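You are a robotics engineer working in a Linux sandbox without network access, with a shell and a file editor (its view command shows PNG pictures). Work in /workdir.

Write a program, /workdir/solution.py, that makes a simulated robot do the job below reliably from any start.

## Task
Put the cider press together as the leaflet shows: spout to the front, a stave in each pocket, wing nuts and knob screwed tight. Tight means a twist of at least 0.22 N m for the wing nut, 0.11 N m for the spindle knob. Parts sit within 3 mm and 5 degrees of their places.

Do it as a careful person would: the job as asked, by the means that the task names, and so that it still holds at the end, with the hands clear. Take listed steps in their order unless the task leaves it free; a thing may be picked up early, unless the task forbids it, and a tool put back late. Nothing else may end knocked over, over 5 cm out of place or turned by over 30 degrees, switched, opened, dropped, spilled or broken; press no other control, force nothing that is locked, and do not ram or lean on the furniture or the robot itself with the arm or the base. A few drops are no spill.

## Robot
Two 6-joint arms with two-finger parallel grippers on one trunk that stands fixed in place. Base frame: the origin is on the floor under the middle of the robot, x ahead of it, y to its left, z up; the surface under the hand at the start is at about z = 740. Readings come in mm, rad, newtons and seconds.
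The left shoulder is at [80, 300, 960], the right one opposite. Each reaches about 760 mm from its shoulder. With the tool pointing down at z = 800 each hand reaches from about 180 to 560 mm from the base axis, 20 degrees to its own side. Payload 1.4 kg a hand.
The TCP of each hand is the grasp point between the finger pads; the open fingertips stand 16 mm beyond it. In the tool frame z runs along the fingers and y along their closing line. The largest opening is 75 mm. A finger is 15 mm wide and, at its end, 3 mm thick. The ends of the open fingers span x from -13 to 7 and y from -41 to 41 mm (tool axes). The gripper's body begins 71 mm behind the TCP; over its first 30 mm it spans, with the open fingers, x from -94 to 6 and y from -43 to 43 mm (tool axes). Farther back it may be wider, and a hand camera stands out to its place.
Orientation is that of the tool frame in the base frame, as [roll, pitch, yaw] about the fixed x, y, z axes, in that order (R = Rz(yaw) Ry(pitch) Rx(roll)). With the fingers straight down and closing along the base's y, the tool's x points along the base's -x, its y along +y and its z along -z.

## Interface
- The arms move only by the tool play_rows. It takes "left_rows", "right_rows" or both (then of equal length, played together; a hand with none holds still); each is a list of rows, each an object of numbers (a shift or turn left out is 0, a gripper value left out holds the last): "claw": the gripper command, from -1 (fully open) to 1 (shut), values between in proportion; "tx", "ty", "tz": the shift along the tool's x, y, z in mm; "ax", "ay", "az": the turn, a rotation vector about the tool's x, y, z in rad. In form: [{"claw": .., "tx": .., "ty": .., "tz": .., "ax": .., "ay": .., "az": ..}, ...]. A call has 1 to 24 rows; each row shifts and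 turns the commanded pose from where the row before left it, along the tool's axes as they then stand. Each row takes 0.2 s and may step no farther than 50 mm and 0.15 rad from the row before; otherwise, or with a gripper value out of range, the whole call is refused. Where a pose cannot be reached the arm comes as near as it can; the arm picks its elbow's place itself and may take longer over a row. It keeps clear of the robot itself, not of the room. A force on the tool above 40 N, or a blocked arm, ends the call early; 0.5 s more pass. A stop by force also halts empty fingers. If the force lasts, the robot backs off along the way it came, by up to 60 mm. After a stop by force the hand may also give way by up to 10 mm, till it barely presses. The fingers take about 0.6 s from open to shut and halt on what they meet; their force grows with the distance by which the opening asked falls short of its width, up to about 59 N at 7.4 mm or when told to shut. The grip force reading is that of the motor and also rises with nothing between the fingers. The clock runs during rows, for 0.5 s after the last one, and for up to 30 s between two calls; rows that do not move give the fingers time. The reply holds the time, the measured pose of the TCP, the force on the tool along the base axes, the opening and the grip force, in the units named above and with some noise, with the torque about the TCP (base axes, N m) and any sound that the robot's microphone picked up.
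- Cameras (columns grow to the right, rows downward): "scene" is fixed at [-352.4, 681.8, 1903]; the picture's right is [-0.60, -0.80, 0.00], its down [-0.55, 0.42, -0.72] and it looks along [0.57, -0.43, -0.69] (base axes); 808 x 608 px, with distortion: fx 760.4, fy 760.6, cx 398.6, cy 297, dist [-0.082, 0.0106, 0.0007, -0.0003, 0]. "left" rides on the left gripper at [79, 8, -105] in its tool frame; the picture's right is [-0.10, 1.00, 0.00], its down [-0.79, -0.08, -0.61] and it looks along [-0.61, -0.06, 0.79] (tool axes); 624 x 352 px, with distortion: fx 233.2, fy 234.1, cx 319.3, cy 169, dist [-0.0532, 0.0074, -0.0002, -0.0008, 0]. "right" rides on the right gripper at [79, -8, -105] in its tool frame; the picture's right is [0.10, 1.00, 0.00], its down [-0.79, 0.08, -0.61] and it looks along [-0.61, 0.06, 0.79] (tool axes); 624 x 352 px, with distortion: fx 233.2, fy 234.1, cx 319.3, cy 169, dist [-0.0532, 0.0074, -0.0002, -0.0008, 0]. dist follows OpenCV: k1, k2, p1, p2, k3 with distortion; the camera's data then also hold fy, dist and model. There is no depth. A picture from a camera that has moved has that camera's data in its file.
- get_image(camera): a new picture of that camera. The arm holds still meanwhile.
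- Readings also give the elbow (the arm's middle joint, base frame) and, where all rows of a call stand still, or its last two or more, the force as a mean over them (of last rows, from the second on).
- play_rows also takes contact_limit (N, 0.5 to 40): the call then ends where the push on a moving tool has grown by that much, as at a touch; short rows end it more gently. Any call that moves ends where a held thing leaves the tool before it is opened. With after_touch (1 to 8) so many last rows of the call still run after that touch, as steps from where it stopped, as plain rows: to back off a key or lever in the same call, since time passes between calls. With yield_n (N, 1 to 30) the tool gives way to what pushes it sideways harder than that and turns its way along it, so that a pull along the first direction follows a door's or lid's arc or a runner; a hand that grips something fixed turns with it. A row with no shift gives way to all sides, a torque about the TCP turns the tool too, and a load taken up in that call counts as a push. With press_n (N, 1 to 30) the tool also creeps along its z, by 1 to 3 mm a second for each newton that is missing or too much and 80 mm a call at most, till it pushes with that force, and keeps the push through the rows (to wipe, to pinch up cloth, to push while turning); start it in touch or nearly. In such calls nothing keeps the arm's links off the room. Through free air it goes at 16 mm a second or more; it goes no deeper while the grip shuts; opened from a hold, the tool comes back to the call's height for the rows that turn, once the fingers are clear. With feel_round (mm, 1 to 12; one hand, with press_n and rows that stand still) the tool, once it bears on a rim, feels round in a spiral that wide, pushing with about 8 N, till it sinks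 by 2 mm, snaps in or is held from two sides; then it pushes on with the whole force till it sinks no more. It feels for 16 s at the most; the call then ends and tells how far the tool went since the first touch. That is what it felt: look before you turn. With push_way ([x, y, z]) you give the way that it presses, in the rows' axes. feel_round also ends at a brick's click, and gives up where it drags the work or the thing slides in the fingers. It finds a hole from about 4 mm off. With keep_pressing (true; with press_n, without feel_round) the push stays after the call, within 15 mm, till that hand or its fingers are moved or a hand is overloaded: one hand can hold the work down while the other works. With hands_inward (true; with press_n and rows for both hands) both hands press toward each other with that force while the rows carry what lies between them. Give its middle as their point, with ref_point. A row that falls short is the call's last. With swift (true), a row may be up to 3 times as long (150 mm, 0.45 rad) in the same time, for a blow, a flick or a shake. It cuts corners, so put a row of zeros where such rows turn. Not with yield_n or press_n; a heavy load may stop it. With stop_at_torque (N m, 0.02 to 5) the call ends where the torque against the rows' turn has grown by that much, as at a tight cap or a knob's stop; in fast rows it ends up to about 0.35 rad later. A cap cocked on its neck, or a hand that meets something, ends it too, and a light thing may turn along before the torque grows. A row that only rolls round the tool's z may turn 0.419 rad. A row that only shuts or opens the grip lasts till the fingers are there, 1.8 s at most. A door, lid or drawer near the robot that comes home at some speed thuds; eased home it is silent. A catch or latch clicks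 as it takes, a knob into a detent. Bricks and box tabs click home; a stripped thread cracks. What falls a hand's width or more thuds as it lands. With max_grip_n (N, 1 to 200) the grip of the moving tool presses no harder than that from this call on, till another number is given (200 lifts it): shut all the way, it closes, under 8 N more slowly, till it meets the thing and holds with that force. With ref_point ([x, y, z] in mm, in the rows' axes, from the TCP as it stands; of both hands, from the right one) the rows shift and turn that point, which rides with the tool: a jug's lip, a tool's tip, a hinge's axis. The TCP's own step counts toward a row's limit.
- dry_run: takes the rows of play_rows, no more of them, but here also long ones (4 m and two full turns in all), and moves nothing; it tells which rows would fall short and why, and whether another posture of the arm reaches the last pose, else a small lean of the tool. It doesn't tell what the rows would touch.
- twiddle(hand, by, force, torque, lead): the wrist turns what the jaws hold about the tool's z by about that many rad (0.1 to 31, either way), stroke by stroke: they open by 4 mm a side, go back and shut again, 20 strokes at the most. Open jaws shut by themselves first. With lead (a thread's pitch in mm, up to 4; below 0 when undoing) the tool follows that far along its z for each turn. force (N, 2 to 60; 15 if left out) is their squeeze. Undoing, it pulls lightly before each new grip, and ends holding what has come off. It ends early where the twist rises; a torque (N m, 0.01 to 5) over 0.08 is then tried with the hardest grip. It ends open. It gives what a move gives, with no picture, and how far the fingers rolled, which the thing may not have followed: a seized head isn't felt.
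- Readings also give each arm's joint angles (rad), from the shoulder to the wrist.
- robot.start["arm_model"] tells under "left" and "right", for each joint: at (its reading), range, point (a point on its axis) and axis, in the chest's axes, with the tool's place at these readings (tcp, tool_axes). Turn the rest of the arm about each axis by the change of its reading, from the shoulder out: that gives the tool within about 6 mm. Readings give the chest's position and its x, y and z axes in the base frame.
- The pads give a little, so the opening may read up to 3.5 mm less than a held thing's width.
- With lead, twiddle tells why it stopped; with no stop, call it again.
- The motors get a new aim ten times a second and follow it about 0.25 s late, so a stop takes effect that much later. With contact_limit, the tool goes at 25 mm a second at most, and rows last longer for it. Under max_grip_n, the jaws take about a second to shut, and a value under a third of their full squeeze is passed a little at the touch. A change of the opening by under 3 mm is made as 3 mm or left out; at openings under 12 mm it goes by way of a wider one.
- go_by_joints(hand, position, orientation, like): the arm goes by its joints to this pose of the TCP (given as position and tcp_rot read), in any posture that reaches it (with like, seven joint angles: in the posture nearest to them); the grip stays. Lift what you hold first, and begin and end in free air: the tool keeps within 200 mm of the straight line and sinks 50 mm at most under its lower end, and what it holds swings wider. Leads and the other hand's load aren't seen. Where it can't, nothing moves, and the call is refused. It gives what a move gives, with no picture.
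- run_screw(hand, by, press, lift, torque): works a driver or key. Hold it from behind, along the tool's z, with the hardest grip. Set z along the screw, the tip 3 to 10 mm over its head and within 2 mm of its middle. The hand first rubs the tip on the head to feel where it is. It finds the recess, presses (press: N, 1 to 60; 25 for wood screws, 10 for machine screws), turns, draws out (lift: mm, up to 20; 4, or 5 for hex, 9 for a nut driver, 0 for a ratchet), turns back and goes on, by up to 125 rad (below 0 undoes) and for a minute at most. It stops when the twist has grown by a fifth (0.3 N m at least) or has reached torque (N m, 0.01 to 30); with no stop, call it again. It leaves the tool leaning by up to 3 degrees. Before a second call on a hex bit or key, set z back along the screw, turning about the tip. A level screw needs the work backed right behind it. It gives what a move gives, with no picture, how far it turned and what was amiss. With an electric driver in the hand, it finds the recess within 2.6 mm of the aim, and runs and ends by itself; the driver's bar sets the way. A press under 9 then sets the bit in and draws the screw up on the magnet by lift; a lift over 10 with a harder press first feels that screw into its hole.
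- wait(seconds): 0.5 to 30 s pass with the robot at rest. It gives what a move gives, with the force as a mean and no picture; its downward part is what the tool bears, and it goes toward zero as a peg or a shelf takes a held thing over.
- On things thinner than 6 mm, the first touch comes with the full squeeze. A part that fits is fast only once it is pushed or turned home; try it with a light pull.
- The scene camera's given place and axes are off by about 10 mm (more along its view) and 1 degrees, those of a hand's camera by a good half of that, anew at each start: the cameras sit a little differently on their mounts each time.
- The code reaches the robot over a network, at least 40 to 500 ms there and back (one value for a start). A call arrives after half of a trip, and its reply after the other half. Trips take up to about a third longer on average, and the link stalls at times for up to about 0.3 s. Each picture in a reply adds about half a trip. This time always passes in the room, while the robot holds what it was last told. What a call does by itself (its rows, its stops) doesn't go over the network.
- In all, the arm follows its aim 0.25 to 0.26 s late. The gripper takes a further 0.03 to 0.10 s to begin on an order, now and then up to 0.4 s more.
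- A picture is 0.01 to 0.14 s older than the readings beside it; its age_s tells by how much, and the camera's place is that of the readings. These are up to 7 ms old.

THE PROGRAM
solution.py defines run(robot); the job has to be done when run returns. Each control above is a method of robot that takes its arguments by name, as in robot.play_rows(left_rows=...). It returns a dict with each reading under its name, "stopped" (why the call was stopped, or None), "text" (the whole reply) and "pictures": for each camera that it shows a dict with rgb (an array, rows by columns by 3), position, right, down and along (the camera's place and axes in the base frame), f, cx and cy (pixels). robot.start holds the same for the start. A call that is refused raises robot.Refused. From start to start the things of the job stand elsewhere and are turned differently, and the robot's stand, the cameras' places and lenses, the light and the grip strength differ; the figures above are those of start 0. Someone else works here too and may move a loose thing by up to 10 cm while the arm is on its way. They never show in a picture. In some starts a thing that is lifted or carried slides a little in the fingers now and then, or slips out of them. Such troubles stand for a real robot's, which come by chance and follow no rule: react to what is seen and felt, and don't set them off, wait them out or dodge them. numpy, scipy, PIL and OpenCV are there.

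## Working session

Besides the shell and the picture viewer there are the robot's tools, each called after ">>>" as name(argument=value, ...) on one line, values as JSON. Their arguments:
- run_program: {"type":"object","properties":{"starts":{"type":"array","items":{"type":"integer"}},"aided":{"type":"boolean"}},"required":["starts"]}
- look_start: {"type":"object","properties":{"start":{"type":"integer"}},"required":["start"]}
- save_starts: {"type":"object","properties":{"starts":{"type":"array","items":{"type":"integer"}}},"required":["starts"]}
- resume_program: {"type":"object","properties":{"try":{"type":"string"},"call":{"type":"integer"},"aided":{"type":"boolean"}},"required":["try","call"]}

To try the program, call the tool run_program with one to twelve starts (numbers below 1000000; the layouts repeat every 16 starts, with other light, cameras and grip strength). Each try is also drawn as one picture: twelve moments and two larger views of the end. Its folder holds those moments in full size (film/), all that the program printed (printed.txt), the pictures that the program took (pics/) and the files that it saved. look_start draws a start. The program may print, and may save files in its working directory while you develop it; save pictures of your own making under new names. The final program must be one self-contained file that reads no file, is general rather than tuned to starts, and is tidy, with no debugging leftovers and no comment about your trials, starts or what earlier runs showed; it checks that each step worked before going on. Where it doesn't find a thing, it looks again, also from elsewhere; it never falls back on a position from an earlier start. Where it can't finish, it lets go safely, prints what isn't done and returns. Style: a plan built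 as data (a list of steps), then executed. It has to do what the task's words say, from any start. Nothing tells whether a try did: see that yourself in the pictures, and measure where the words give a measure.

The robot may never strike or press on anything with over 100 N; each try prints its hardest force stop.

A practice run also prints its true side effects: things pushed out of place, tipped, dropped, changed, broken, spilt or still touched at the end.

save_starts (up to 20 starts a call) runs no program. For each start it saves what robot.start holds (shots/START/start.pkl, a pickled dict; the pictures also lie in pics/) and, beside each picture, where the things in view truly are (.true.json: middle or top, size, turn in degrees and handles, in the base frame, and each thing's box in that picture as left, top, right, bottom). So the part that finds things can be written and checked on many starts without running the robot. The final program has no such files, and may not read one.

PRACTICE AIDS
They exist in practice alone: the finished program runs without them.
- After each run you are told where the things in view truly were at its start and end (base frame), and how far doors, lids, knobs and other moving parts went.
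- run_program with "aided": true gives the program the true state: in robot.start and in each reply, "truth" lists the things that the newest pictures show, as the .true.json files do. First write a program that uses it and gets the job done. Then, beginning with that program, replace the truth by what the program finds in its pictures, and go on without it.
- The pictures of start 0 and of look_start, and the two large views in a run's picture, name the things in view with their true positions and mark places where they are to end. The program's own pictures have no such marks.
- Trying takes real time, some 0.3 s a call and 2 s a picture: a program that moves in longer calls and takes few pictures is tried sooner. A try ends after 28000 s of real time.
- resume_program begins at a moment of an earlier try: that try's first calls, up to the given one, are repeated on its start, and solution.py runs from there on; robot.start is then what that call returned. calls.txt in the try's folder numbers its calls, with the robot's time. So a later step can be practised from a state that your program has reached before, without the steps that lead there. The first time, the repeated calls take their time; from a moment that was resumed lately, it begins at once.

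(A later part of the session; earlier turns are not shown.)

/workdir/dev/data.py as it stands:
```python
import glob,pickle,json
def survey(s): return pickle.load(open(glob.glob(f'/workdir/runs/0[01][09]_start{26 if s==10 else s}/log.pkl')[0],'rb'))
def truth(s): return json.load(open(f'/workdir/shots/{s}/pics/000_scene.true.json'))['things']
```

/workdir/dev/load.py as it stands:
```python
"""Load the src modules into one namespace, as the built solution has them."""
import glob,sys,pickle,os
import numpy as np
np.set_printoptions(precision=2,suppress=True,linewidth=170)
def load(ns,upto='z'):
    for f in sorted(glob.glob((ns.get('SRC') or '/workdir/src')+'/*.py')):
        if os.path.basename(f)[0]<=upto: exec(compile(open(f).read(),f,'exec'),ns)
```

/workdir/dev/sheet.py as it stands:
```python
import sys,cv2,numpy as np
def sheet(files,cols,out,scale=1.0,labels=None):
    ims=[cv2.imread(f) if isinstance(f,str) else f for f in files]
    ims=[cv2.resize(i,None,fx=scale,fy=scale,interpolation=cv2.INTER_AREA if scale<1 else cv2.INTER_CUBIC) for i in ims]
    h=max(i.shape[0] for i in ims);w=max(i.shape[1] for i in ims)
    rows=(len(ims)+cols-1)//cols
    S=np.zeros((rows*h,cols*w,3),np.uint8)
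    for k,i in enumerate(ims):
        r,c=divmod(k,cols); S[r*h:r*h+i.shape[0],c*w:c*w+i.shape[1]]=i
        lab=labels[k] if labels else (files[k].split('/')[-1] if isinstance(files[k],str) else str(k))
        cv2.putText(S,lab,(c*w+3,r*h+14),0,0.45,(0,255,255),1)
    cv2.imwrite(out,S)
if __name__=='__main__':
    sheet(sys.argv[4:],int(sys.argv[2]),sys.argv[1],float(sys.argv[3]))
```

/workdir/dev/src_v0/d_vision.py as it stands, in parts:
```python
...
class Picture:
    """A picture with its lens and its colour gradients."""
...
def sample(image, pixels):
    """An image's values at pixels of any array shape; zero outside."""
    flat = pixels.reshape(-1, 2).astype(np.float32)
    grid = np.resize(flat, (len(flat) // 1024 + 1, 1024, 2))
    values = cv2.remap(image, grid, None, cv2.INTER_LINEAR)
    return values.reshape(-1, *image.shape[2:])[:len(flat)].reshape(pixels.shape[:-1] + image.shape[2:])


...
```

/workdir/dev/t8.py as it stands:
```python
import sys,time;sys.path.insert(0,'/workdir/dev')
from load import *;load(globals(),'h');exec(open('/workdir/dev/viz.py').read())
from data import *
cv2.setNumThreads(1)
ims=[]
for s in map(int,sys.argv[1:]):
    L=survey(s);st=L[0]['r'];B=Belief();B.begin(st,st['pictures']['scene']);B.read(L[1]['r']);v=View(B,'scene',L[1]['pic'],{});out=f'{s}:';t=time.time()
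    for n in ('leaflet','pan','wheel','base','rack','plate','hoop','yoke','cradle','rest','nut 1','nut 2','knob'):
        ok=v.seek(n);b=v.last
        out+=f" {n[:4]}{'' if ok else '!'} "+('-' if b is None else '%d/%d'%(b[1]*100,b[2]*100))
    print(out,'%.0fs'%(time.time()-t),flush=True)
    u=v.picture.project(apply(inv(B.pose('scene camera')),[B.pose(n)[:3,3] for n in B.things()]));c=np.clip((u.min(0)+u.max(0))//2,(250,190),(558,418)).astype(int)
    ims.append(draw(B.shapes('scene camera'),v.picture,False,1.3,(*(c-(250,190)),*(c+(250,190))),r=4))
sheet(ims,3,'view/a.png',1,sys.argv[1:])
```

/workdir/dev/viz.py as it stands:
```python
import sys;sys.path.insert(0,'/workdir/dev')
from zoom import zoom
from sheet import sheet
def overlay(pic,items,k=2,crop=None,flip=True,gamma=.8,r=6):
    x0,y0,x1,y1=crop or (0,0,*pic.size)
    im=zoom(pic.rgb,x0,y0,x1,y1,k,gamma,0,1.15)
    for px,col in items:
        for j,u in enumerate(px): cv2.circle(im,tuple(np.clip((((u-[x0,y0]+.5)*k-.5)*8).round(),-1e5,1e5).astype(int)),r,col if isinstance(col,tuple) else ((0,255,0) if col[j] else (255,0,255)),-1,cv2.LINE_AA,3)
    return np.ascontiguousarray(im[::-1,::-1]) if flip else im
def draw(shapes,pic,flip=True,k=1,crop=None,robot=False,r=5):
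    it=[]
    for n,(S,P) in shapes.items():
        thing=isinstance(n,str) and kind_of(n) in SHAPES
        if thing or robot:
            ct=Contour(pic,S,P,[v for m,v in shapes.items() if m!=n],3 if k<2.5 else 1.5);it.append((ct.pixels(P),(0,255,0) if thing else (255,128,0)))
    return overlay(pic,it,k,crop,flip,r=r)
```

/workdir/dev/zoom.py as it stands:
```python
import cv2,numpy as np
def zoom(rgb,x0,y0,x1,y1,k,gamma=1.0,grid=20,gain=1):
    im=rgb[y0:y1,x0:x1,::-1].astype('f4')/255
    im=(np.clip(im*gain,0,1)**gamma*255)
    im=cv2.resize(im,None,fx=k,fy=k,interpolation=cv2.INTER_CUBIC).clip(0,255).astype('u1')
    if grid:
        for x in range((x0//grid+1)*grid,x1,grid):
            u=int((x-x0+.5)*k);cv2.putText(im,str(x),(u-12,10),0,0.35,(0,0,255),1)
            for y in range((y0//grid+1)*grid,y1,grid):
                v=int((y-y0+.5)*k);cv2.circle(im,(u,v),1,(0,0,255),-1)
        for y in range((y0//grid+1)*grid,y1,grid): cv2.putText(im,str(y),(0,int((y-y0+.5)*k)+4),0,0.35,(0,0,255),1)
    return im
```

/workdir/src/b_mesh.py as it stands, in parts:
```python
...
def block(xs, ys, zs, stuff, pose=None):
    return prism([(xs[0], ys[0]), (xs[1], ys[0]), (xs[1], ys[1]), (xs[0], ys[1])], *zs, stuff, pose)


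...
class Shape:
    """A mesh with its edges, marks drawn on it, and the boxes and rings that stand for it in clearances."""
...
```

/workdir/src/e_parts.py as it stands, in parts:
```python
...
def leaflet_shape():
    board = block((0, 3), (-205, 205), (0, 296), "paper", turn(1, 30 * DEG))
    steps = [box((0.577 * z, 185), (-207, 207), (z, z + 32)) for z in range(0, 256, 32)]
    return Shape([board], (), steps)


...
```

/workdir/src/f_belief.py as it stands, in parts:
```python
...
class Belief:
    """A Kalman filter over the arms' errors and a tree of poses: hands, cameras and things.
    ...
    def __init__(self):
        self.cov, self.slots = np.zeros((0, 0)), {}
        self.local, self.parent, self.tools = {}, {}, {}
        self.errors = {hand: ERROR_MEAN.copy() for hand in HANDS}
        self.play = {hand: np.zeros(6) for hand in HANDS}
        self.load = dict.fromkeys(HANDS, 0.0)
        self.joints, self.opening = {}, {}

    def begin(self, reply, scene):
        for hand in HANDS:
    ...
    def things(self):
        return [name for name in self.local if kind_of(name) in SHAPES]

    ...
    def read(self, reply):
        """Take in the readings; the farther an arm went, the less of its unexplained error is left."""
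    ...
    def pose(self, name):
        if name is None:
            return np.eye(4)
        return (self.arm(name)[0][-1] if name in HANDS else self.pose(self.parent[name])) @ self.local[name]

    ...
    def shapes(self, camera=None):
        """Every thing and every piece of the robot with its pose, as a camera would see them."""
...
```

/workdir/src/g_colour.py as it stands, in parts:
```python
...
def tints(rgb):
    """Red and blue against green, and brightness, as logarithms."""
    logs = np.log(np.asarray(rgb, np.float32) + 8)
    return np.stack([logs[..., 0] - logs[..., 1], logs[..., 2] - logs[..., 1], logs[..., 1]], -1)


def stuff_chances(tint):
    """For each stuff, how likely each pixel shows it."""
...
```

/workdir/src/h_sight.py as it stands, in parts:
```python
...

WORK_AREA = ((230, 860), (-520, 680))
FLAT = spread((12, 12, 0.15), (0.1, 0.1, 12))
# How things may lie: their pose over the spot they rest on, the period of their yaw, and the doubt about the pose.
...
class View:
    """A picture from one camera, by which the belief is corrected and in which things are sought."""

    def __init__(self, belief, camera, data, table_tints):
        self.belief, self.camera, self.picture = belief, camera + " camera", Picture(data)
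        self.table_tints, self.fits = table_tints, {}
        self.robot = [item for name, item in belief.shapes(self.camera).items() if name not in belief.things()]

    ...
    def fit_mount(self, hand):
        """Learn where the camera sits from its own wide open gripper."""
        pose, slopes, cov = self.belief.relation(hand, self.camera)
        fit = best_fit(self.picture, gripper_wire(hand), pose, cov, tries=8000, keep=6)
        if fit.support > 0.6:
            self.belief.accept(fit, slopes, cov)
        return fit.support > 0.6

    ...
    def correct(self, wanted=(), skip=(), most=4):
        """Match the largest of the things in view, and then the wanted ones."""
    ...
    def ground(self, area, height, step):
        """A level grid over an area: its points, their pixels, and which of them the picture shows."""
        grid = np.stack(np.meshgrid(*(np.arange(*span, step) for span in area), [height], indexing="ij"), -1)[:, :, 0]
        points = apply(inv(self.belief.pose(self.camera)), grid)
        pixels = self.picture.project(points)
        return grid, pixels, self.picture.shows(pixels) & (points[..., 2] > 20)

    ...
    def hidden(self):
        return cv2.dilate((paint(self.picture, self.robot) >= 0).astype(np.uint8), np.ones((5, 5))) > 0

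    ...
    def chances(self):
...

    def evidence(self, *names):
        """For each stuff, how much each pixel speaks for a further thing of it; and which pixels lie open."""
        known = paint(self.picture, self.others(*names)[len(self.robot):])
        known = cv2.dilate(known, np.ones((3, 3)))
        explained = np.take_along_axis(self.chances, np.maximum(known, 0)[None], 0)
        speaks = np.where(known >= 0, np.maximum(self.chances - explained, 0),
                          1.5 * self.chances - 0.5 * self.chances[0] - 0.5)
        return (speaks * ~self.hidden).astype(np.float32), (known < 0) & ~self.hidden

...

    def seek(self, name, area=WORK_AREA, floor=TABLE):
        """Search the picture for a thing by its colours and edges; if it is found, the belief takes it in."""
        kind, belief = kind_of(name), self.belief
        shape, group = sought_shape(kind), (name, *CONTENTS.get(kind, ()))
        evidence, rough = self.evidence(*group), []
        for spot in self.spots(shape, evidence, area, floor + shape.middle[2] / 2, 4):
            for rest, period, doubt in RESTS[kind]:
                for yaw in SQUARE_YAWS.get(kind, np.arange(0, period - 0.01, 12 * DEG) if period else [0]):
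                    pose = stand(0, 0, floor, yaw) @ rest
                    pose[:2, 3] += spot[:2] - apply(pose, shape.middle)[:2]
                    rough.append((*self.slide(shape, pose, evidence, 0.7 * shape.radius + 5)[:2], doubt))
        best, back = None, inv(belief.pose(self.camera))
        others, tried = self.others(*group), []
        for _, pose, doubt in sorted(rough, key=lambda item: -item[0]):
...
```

View /workdir/view/a.png

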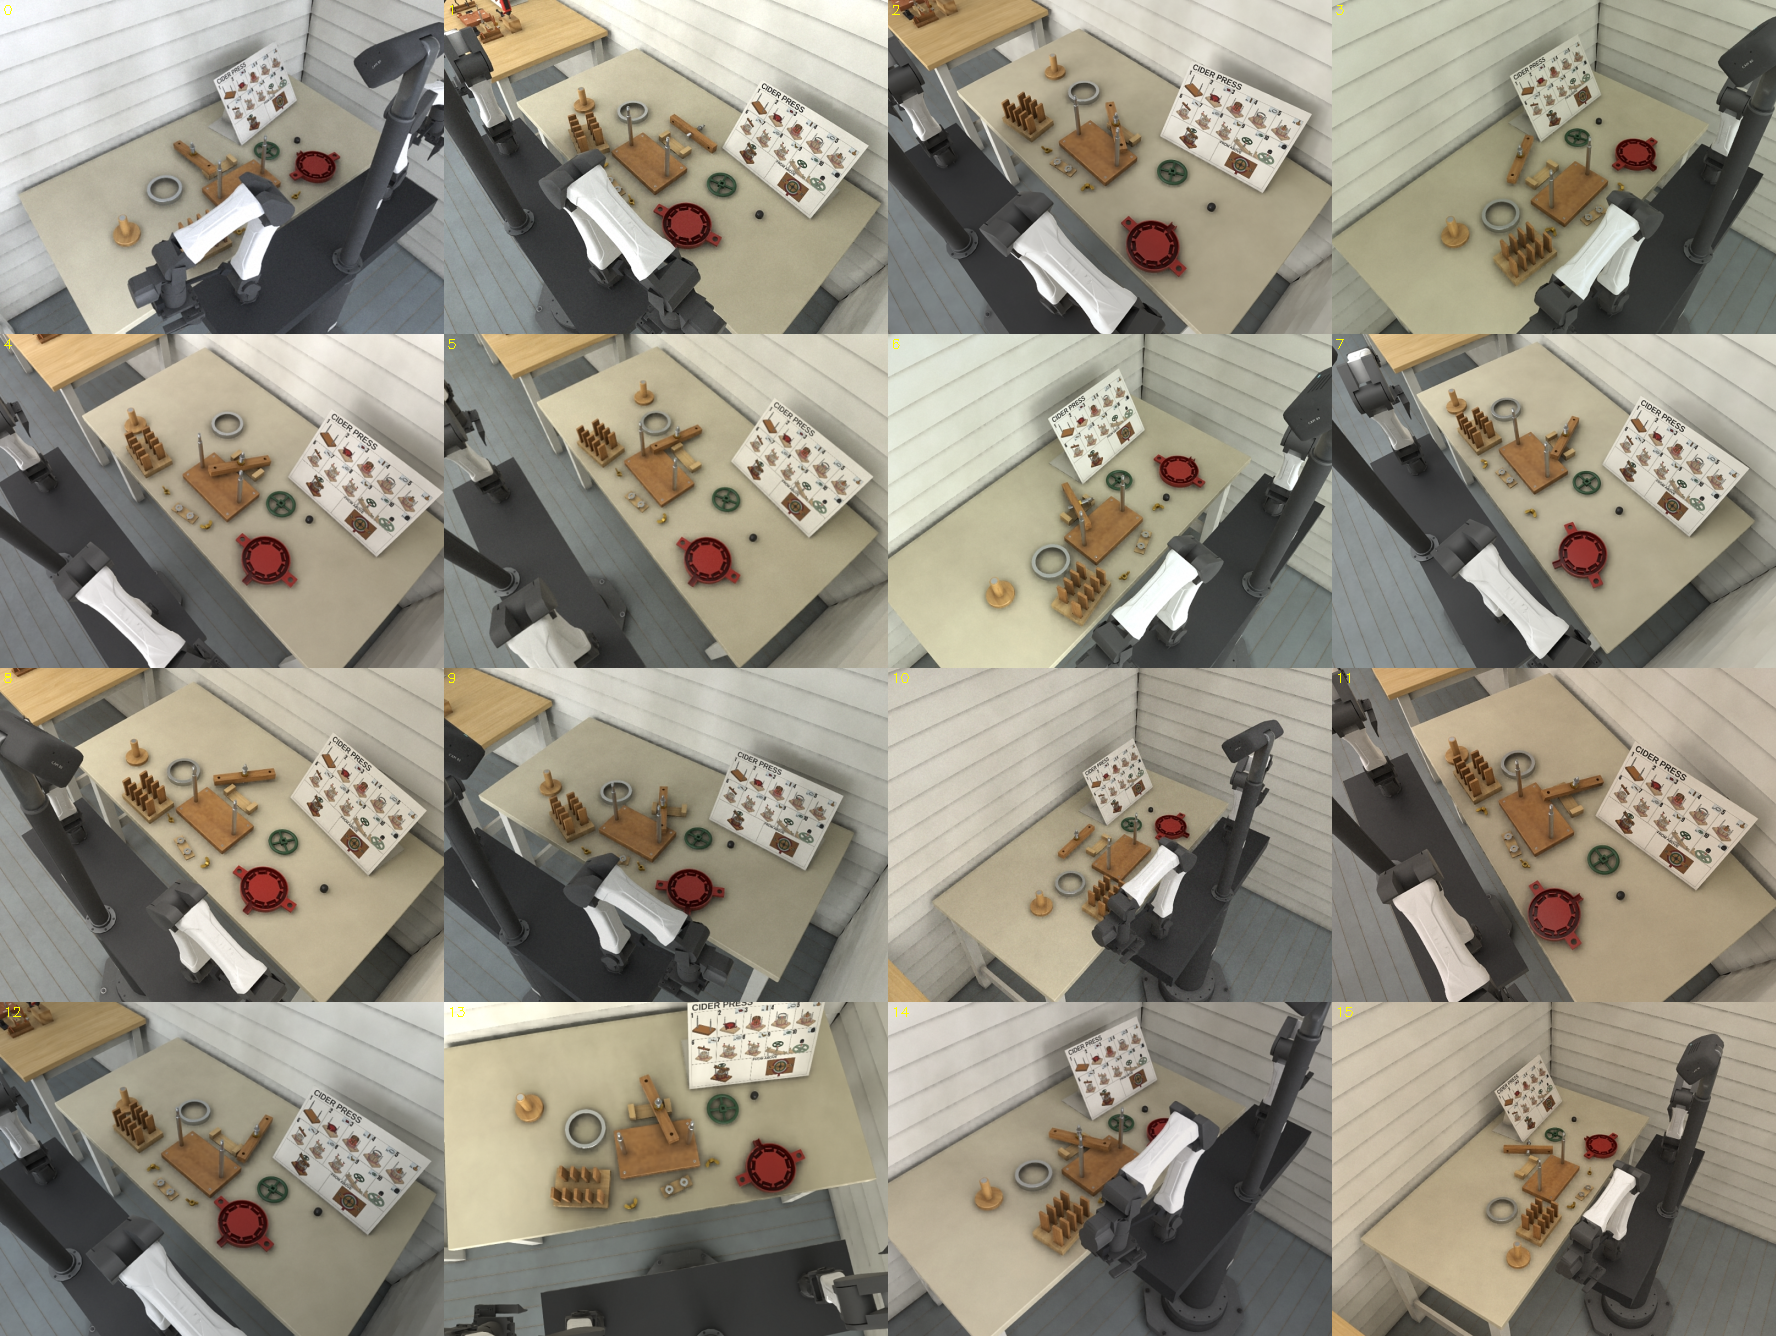

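```bash
cd /workdir; python - <<'E'
import re
s=open('src/h_sight.py').read()
s=s.replace('''    def __init__(self, belief, camera, data, table_tints):
        self.belief, self.camera, self.picture = belief, camera + " camera", Picture(data)
        self.table_tints, self.fits = table_tints, {}
''','''    def __init__(self, belief, camera, data):
        self.belief, self.camera, self.picture, self.fits = belief, camera + " camera", Picture(data), {}
''')
s=s.replace("self.table_tints","self.belief.table_tints")
s=s.replace('''    def evidence(self, *names):''','''    def find_table(self):
        """Learn how far the table top reaches."""
        grid, pixels, shown = self.ground(((100, 1300), (-1000, 1100)), TABLE, 10)
        top = cv2.morphologyEx(((sample(self.chances[0], pixels) > 0.5) & shown).astype(np.uint8), cv2.MORPH_OPEN,
                               np.ones((4, 4)))
        _, labels, stats, _ = cv2.connectedComponentsWithStats(top)
        points = grid[labels == 1 + stats[1:, cv2.CC_STAT_AREA].argmax()]
        self.belief.table = np.percentile(points[:, :2], (0.3, 99.7), axis=0).T

    @functools.cached_property
    def over_table(self):
        """Which pixels have the table top behind them and no piece of the robot in front."""
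        camera, (width, height) = self.belief.pose(self.camera), self.picture.size
        rays = self.picture.rays(np.mgrid[1.5:height:4, 1.5:width:4][::-1].transpose(1, 2, 0)) @ camera[:3, :3].T
        spots = camera[:2, 3] + rays[:, :2] * ((TABLE - camera[2, 3]) / np.minimum(rays[:, 2], -1e-3))[:, None]
        inside = (np.abs(spots - self.belief.table.mean(1)) < np.ptp(self.belief.table, axis=1) / 2).all(1)
        inside = cv2.resize(inside.reshape(len(np.arange(1.5, height, 4)), -1).astype(np.uint8), (width, height))
        return (inside > 0) & ~self.hidden

    def evidence(self, *names):''')
s=s.replace("return (speaks * ~self.hidden).astype(np.float32), (known < 0) & ~self.hidden","return (speaks * self.over_table).astype(np.float32), (known < 0) & self.over_table")
s=s.replace("def seek(self, name, area=WORK_AREA, floor=TABLE):","def seek(self, name, area=None, floor=TABLE):")
s=s.replace("for spot in self.spots(shape, evidence, area, floor","for spot in self.spots(shape, evidence, belief.table if area is None else area, floor")
s=s.replace("WORK_AREA = ((230, 860), (-520, 680))\n","")
open('src/h_sight.py','w').write(s)
s=open('src/f_belief.py').read()
s=s.replace("        self.joints, self.opening = {}, {}\n","        self.joints, self.opening = {}, {}\n        self.table, self.table_tints = np.array([(200.0, 900.0), (-600.0, 700.0)]), {}\n")
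open('src/f_belief.py','w').write(s)
s=open('src/e_parts.py').read()
s=s.replace("return Shape([board], (), steps)",'return Shape([board, block((3, 185), (-205, 205), (0, 2), "paper")], (), steps)')
open('src/e_parts.py','w').write(s)
s=open('dev/t8.py').read()
s=s.replace("L[1]['pic'],{});out=f'{s}:'","L[1]['pic']);v.find_table();out=f'{s}: {B.table.round().ravel()}'")
s=s.replace("sheet(ims,3,","sheet(ims,4 if len(ims)>6 else 3,").replace("False,1.3,","False,1.3 if len(sys.argv)<8 else 1,")
open('dev/t8.py','w').write(s)
E
python dev/t8.py 0 1 2 3 4 5 6 7 8 9 10 11 12 13 14 15
```

```text
0: [ 260.  960. -270.  670.] leaf! 20/61 pan! 24/65 whee 43/65 base! 28/76 rack! 24/27 plat 53/72 hoop! 68/28 yoke 66/69 crad 67/68 rest! 27/96 nut ! 33/65 nut ! 33/65 knob! 15/48 4s
1: [210. 900. -90. 670.] leaf! 8/25 pan! - whee! - base 64/67 rack 52/81 plat 52/83 hoop 32/71 yoke 69/83 crad 92/81 rest! 55/0 nut ! 7/44 nut ! 7/44 knob 64/69 3s
2: [ 290.  990. -650.  710.] leaf 58/61 pan 93/61 whee 83/82 base 71/83 rack 53/77 plat 55/83 hoop! 29/74 yoke 73/67 crad 102/80 rest 49/69 nut  36/65 nut ! 19/35 knob 41/99 4s
3: [ 250.  930. -180.  710.] leaf! 7/68 pan! - whee! - base 70/75 rack 75/78 plat 61/80 hoop! 57/26 yoke 63/70 crad 92/76 rest 51/67 nut ! 19/46 nut ! 19/46 knob! 5/0 3s
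4: [ 340. 1060. -760.  620.] leaf! 45/49 pan 96/65 whee 84/78 base 72/80 rack 68/77 plat 49/78 hoop! 45/40 yoke 67/73 crad 96/81 rest 52/67 nut ! 30/45 nut ! 30/45 knob 33/99 5s
5: [ 410. 1140. -600.  790.] leaf 57/63 pan 93/64 whee 83/77 base 71/84 rack 52/77 plat 52/80 hoop! 29/74 yoke 62/72 crad 92/77 rest! 84/0 nut ! 18/50 nut ! 18/50 knob! 28/99 4s
6: [270. 960. -58. 820.] leaf! 12/65 pan! - whee! 15/70 base 74/74 rack 81/80 plat 52/73 hoop! 46/35 yoke 69/65 crad 102/76 rest 48/66 nut ! 32/64 nut ! 32/64 knob! 8/42 4s
7: [ 250. 1000. -510.  950.] leaf 46/59 pan 95/66 whee 83/75 base 70/73 rack 51/79 plat 41/86 hoop! 58/14 yoke 62/69 crad 79/85 rest! 42/34 nut ! 13/37 nut ! 13/37 knob 36/99 5s
8: [ 290. 1020. -580.  821.] leaf 41/61 pan 93/68 whee 83/82 base 72/88 rack 50/79 plat 47/86 hoop 32/80 yoke 66/77 crad 88/84 rest 44/68 nut ! 14/54 nut ! 14/54 knob! 68/33 5s
9: [ 280.  980. -660.  690.] leaf 59/64 pan 94/63 whee 78/71 base 69/75 rack 65/74 plat 49/81 hoop 32/76 yoke! 40/43 crad 74/69 rest! 81/0 nut  61/65 nut  50/67 knob! 28/99 5s
10: [ 220.  930. -650.  729.] leaf 47/68 pan 83/62 whee 45/60 base 69/74 rack 61/77 plat 55/75 hoop 34/78 yoke 65/75 crad 86/81 rest 47/80 nut ! 37/0 nut ! 37/0 knob! 17/98 3s
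11: [ 230.  930. -690.  680.] leaf 51/59 pan 92/70 whee 85/79 base 74/77 rack 54/78 plat 35/83 hoop 35/80 yoke 70/73 crad 91/78 rest 53/69 nut ! 73/0 nut ! 73/0 knob 39/99 5s
12: [ 270.  990. -630.  780.] leaf 49/63 pan 94/66 whee 81/79 base 72/82 rack 60/76 plat 50/76 hoop 35/78 yoke 64/70 crad 91/81 rest 47/66 nut ! 28/64 nut ! 28/64 knob 42/99 5s
13: [ 350. 1050. -620.  760.] leaf 62/59 pan 94/59 whee 87/71 base 82/66 rack 82/76 plat 52/67 hoop 58/80 yoke 74/73 crad 98/81 rest 68/66 nut ! 13/54 nut ! 13/54 knob! 27/99 5s
14: [ 290. 1050. -160.  870.] leaf! 22/48 pan! 14/22 whee 53/54 base 66/69 rack 72/75 plat 56/75 hoop! 56/37 yoke 78/67 crad 103/74 rest! 32/55 nut ! 13/0 nut ! 13/0 knob! 47/48 4s
15: [ 280. 1010. -279.  710.] leaf! 15/55 pan 33/68 whee 54/67 base 70/79 rack 57/75 plat 53/75 hoop! 52/26 yoke 64/87 crad 90/79 rest! 24/68 nut ! 22/49 nut ! 22/49 knob! 5/80 4s
```

View /workdir/view/a.png

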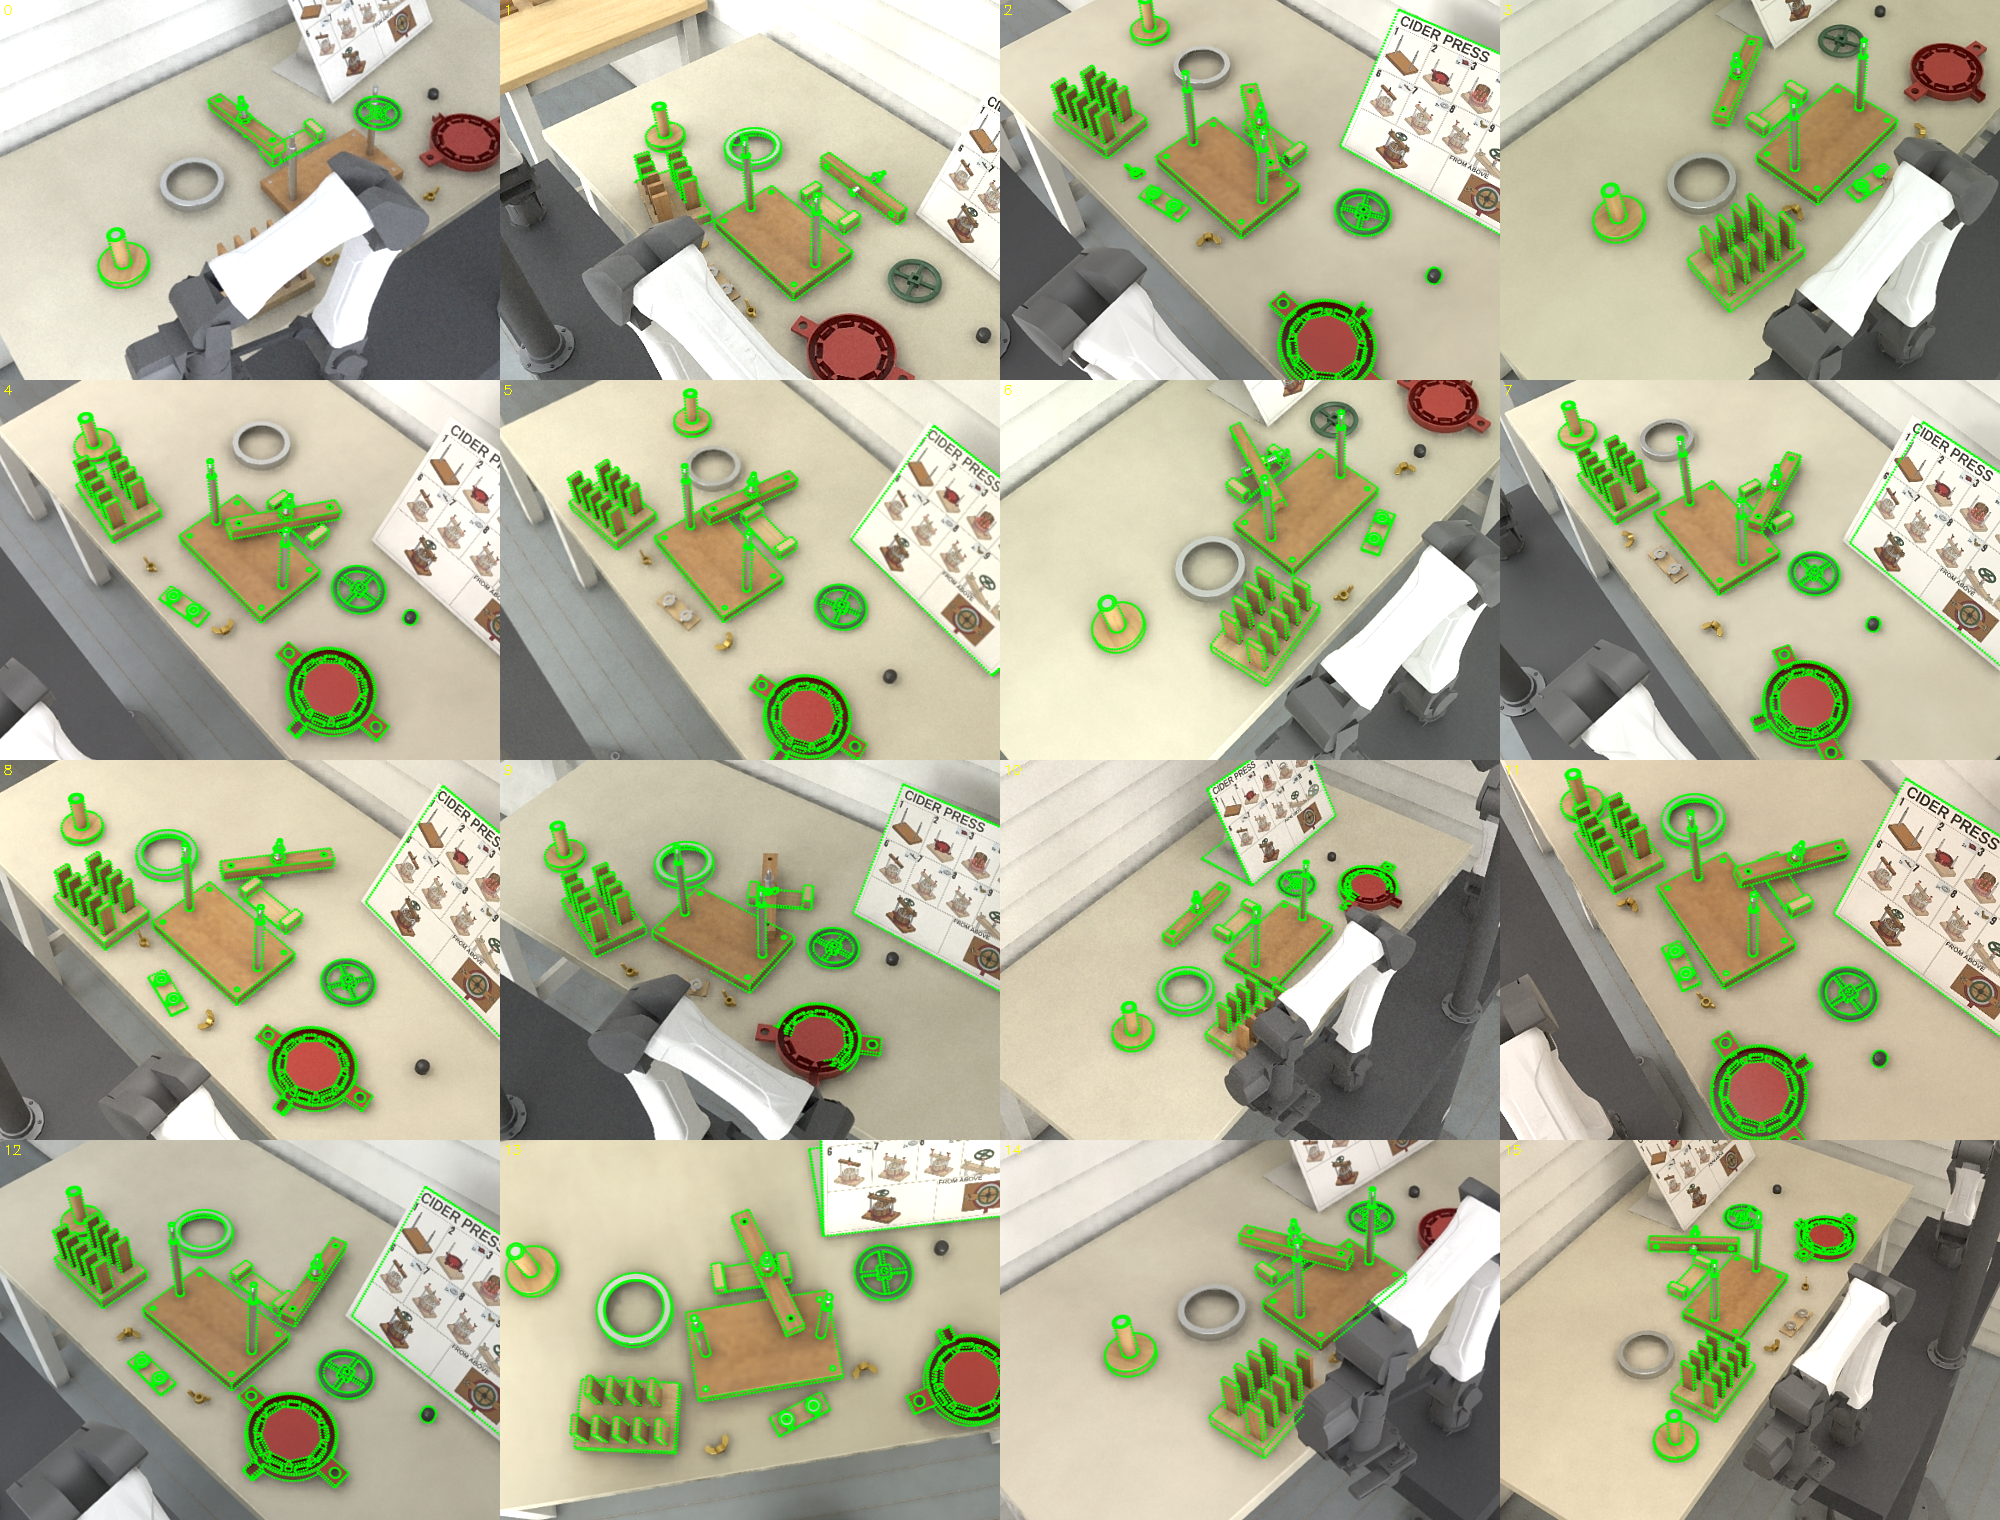

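```bash
cd /workdir; python - <<'E'
s=open('src/h_sight.py').read()
old=s[s.index("    @functools.cached_property\n    def chances"):s.index("    def find_table")]
new='''    @functools.cached_property
    def tint(self):
        """Each pixel's tints beside those of the table top around it."""
        tint = tints(cv2.GaussianBlur(self.picture.rgb, (0, 0), 0.6))
        _, pixels, shown = self.ground(self.belief.table * 0.8 + self.belief.table.mean(1)[:, None] * 0.2, TABLE, 4)
        columns, rows = pixels[shown].astype(int).T
        if self.camera not in self.belief.table_tints:
            seen = tint[rows, columns][~self.hidden[rows, columns]]
            middle = np.median(seen, 0)
            self.belief.table_tints[self.camera] = np.median(seen[np.abs(seen - middle)[:, :2].max(1) < 0.06], 0)
        tint -= self.belief.table_tints[self.camera]
        bare = np.zeros(tint.shape[:2], np.float32)
        bare[rows, columns] = 1
        small, local = tint[::6, ::6], 0
        bare = (cv2.dilate(bare, np.ones((9, 9))) * ~self.hidden)[::6, ::6]
        for width in (16, 8):
            weight = (bare * np.exp(-0.5 * (((small - local) / np.float32((0.025, 0.03, 0.25))) ** 2).sum(2)))[..., None]
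            local = (cv2.GaussianBlur(small * weight, (0, 0), width) + 0.01 * local) / (
                cv2.GaussianBlur(weight, (0, 0), width)[..., None] + 0.01)
        return tint - cv2.resize(local, self.picture.size)

    @functools.cached_property
    def chances(self):
        return stuff_chances(self.tint)

'''
s=s.replace(old,new)
old=s[s.index("        _, labels, stats, _ = cv2.connectedC"):s.index("    @functools.cached_property\n    def over_table")]
new='''        _, labels, stats, _ = cv2.connectedComponentsWithStats(top)
        inner = np.unique(labels[(np.abs(grid[..., :2] - (550, 50)) < (200, 450)).all(2)])
        points = grid[np.isin(labels, inner[inner > 0])]
        self.belief.table = np.percentile(points[:, :2], (0.3, 99.7), axis=0).T

'''
s=s.replace(old,new)
open('src/h_sight.py','w').write(s)
E
cat > dev/t10.py <<'E'
import sys,time;sys.path.insert(0,'/workdir/dev')
from load import *;load(globals(),'h');exec(open('/workdir/dev/viz.py').read())
from data import *
cv2.setNumThreads(1)
ims=[]
ORDER=('leaflet','pan','wheel','base','rack','plate','hoop','yoke','cradle','rest','nut 1','nut 2','knob')
for s in map(int,sys.argv[1:]):
    L=survey(s);st=L[0]['r'];B=Belief();B.begin(st,st['pictures']['scene']);t=time.time();views=[];out=f'{s}:'
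    for h in HANDS:
        v=View(B,h,st['pictures'][h]);out+=' mount %d'%v.fit_mount(h)
    for e in L[1:]:
        B.read(e['r']);v=View(B,e['cam'],e['pic'])
        if e['cam']=='scene':v.find_table();out+=str(B.table.round().ravel())
        v.correct(most=6)
        out+=f"\n  {e['cam']} "+' '.join('%s%s %d'%(n[:4],'' if f.good else '!',f.support*100) for n,f in v.fits.items())+' |'
        for n in ORDER:
            if n in B.things():continue
            ok=v.seek(n);b=v.last
            if ok or (b is not None and b[1]+b[2]>.8): out+=f" {n[:4]}{'' if ok else '!'} "+('%d/%d'%(b[1]*100,b[2]*100))
        views.append((e['cam'],v.picture,B.shapes(v.camera),v.tint,v.hidden))
    print(out,'%.0fs'%(time.time()-t),'MISSING',[n for n in ORDER if n not in B.things()],flush=True)
    pickle.dump({n:B.pose(n) for n in B.things()},open(f'/tmp/poses{s}.pkl','wb'))
    ims+=[draw(sh,p,c!='scene',1 if c!='scene' else .58,r=4) for c,p,sh,_,_ in views]
sheet(ims[:14],3,'view/a.png',1)
E
python dev/t10.py 0 3
```

```text
0: mount 1 mount 1[ 240.  955. -710.  670.]
  scene  | leaf 58/60 pan 91/62 whee 47/64 base! 27/69 plat 52/72 yoke 65/68 crad 65/67 rest! 81/0 nut ! 31/65 nut ! 31/65 knob! 27/99
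  left yoke! 42 crad 47 plat 82 | base 80/71 rack 80/77 rest! 35/61
  right base 86 pan 64 yoke 70 crad 75 whee 78 | rest! 112/0 knob 34/99
  left base 88 pan 68 plat 82 yoke 67 crad 70 rack 72 | hoop 38/79 rest 53/67 nut  39/71
  right base 89 rack 94 yoke 67 stav 83 crad 73 whee 78 | nut  43/73
  left base 83 hoop 79 pan 68 yoke 73 crad 72 rest 70 |
  right base 85 rack 85 whee 78 rest 56 yoke 68 crad 71 | 9s MISSING []
3: mount 1 mount 1[ 240.  930. -670.  710.]
  scene  | leaf 55/68 pan 88/59 whee 70/71 base 67/68 rack 68/64 plat 60/78 yoke 65/69 crad 85/73 rest 51/67 knob! 28/99
  left base 86 rack 65 yoke 67 crad 79 plat 79 stav 90 | nut ! 39/46 nut ! 39/46
  right base 89 pan 71 yoke 83 crad 85 whee 78 | knob 35/99
  left base 89 pan 66 rack 89 yoke 68 plat 81 crad 72 |
  right base 88 rack 85 yoke 74 crad 82 stav 71 stav 67 | nut ! 37/56 nut ! 37/56
  left base 87 rack 87 plat 81 pan 66 yoke 64 rest 61 | hoop 32/73
  right base 88 yoke 73 rack 93 whee 84 crad 86 rest 70 | nut ! 33/61 nut ! 33/61 9s MISSING ['nut 1', 'nut 2']
```

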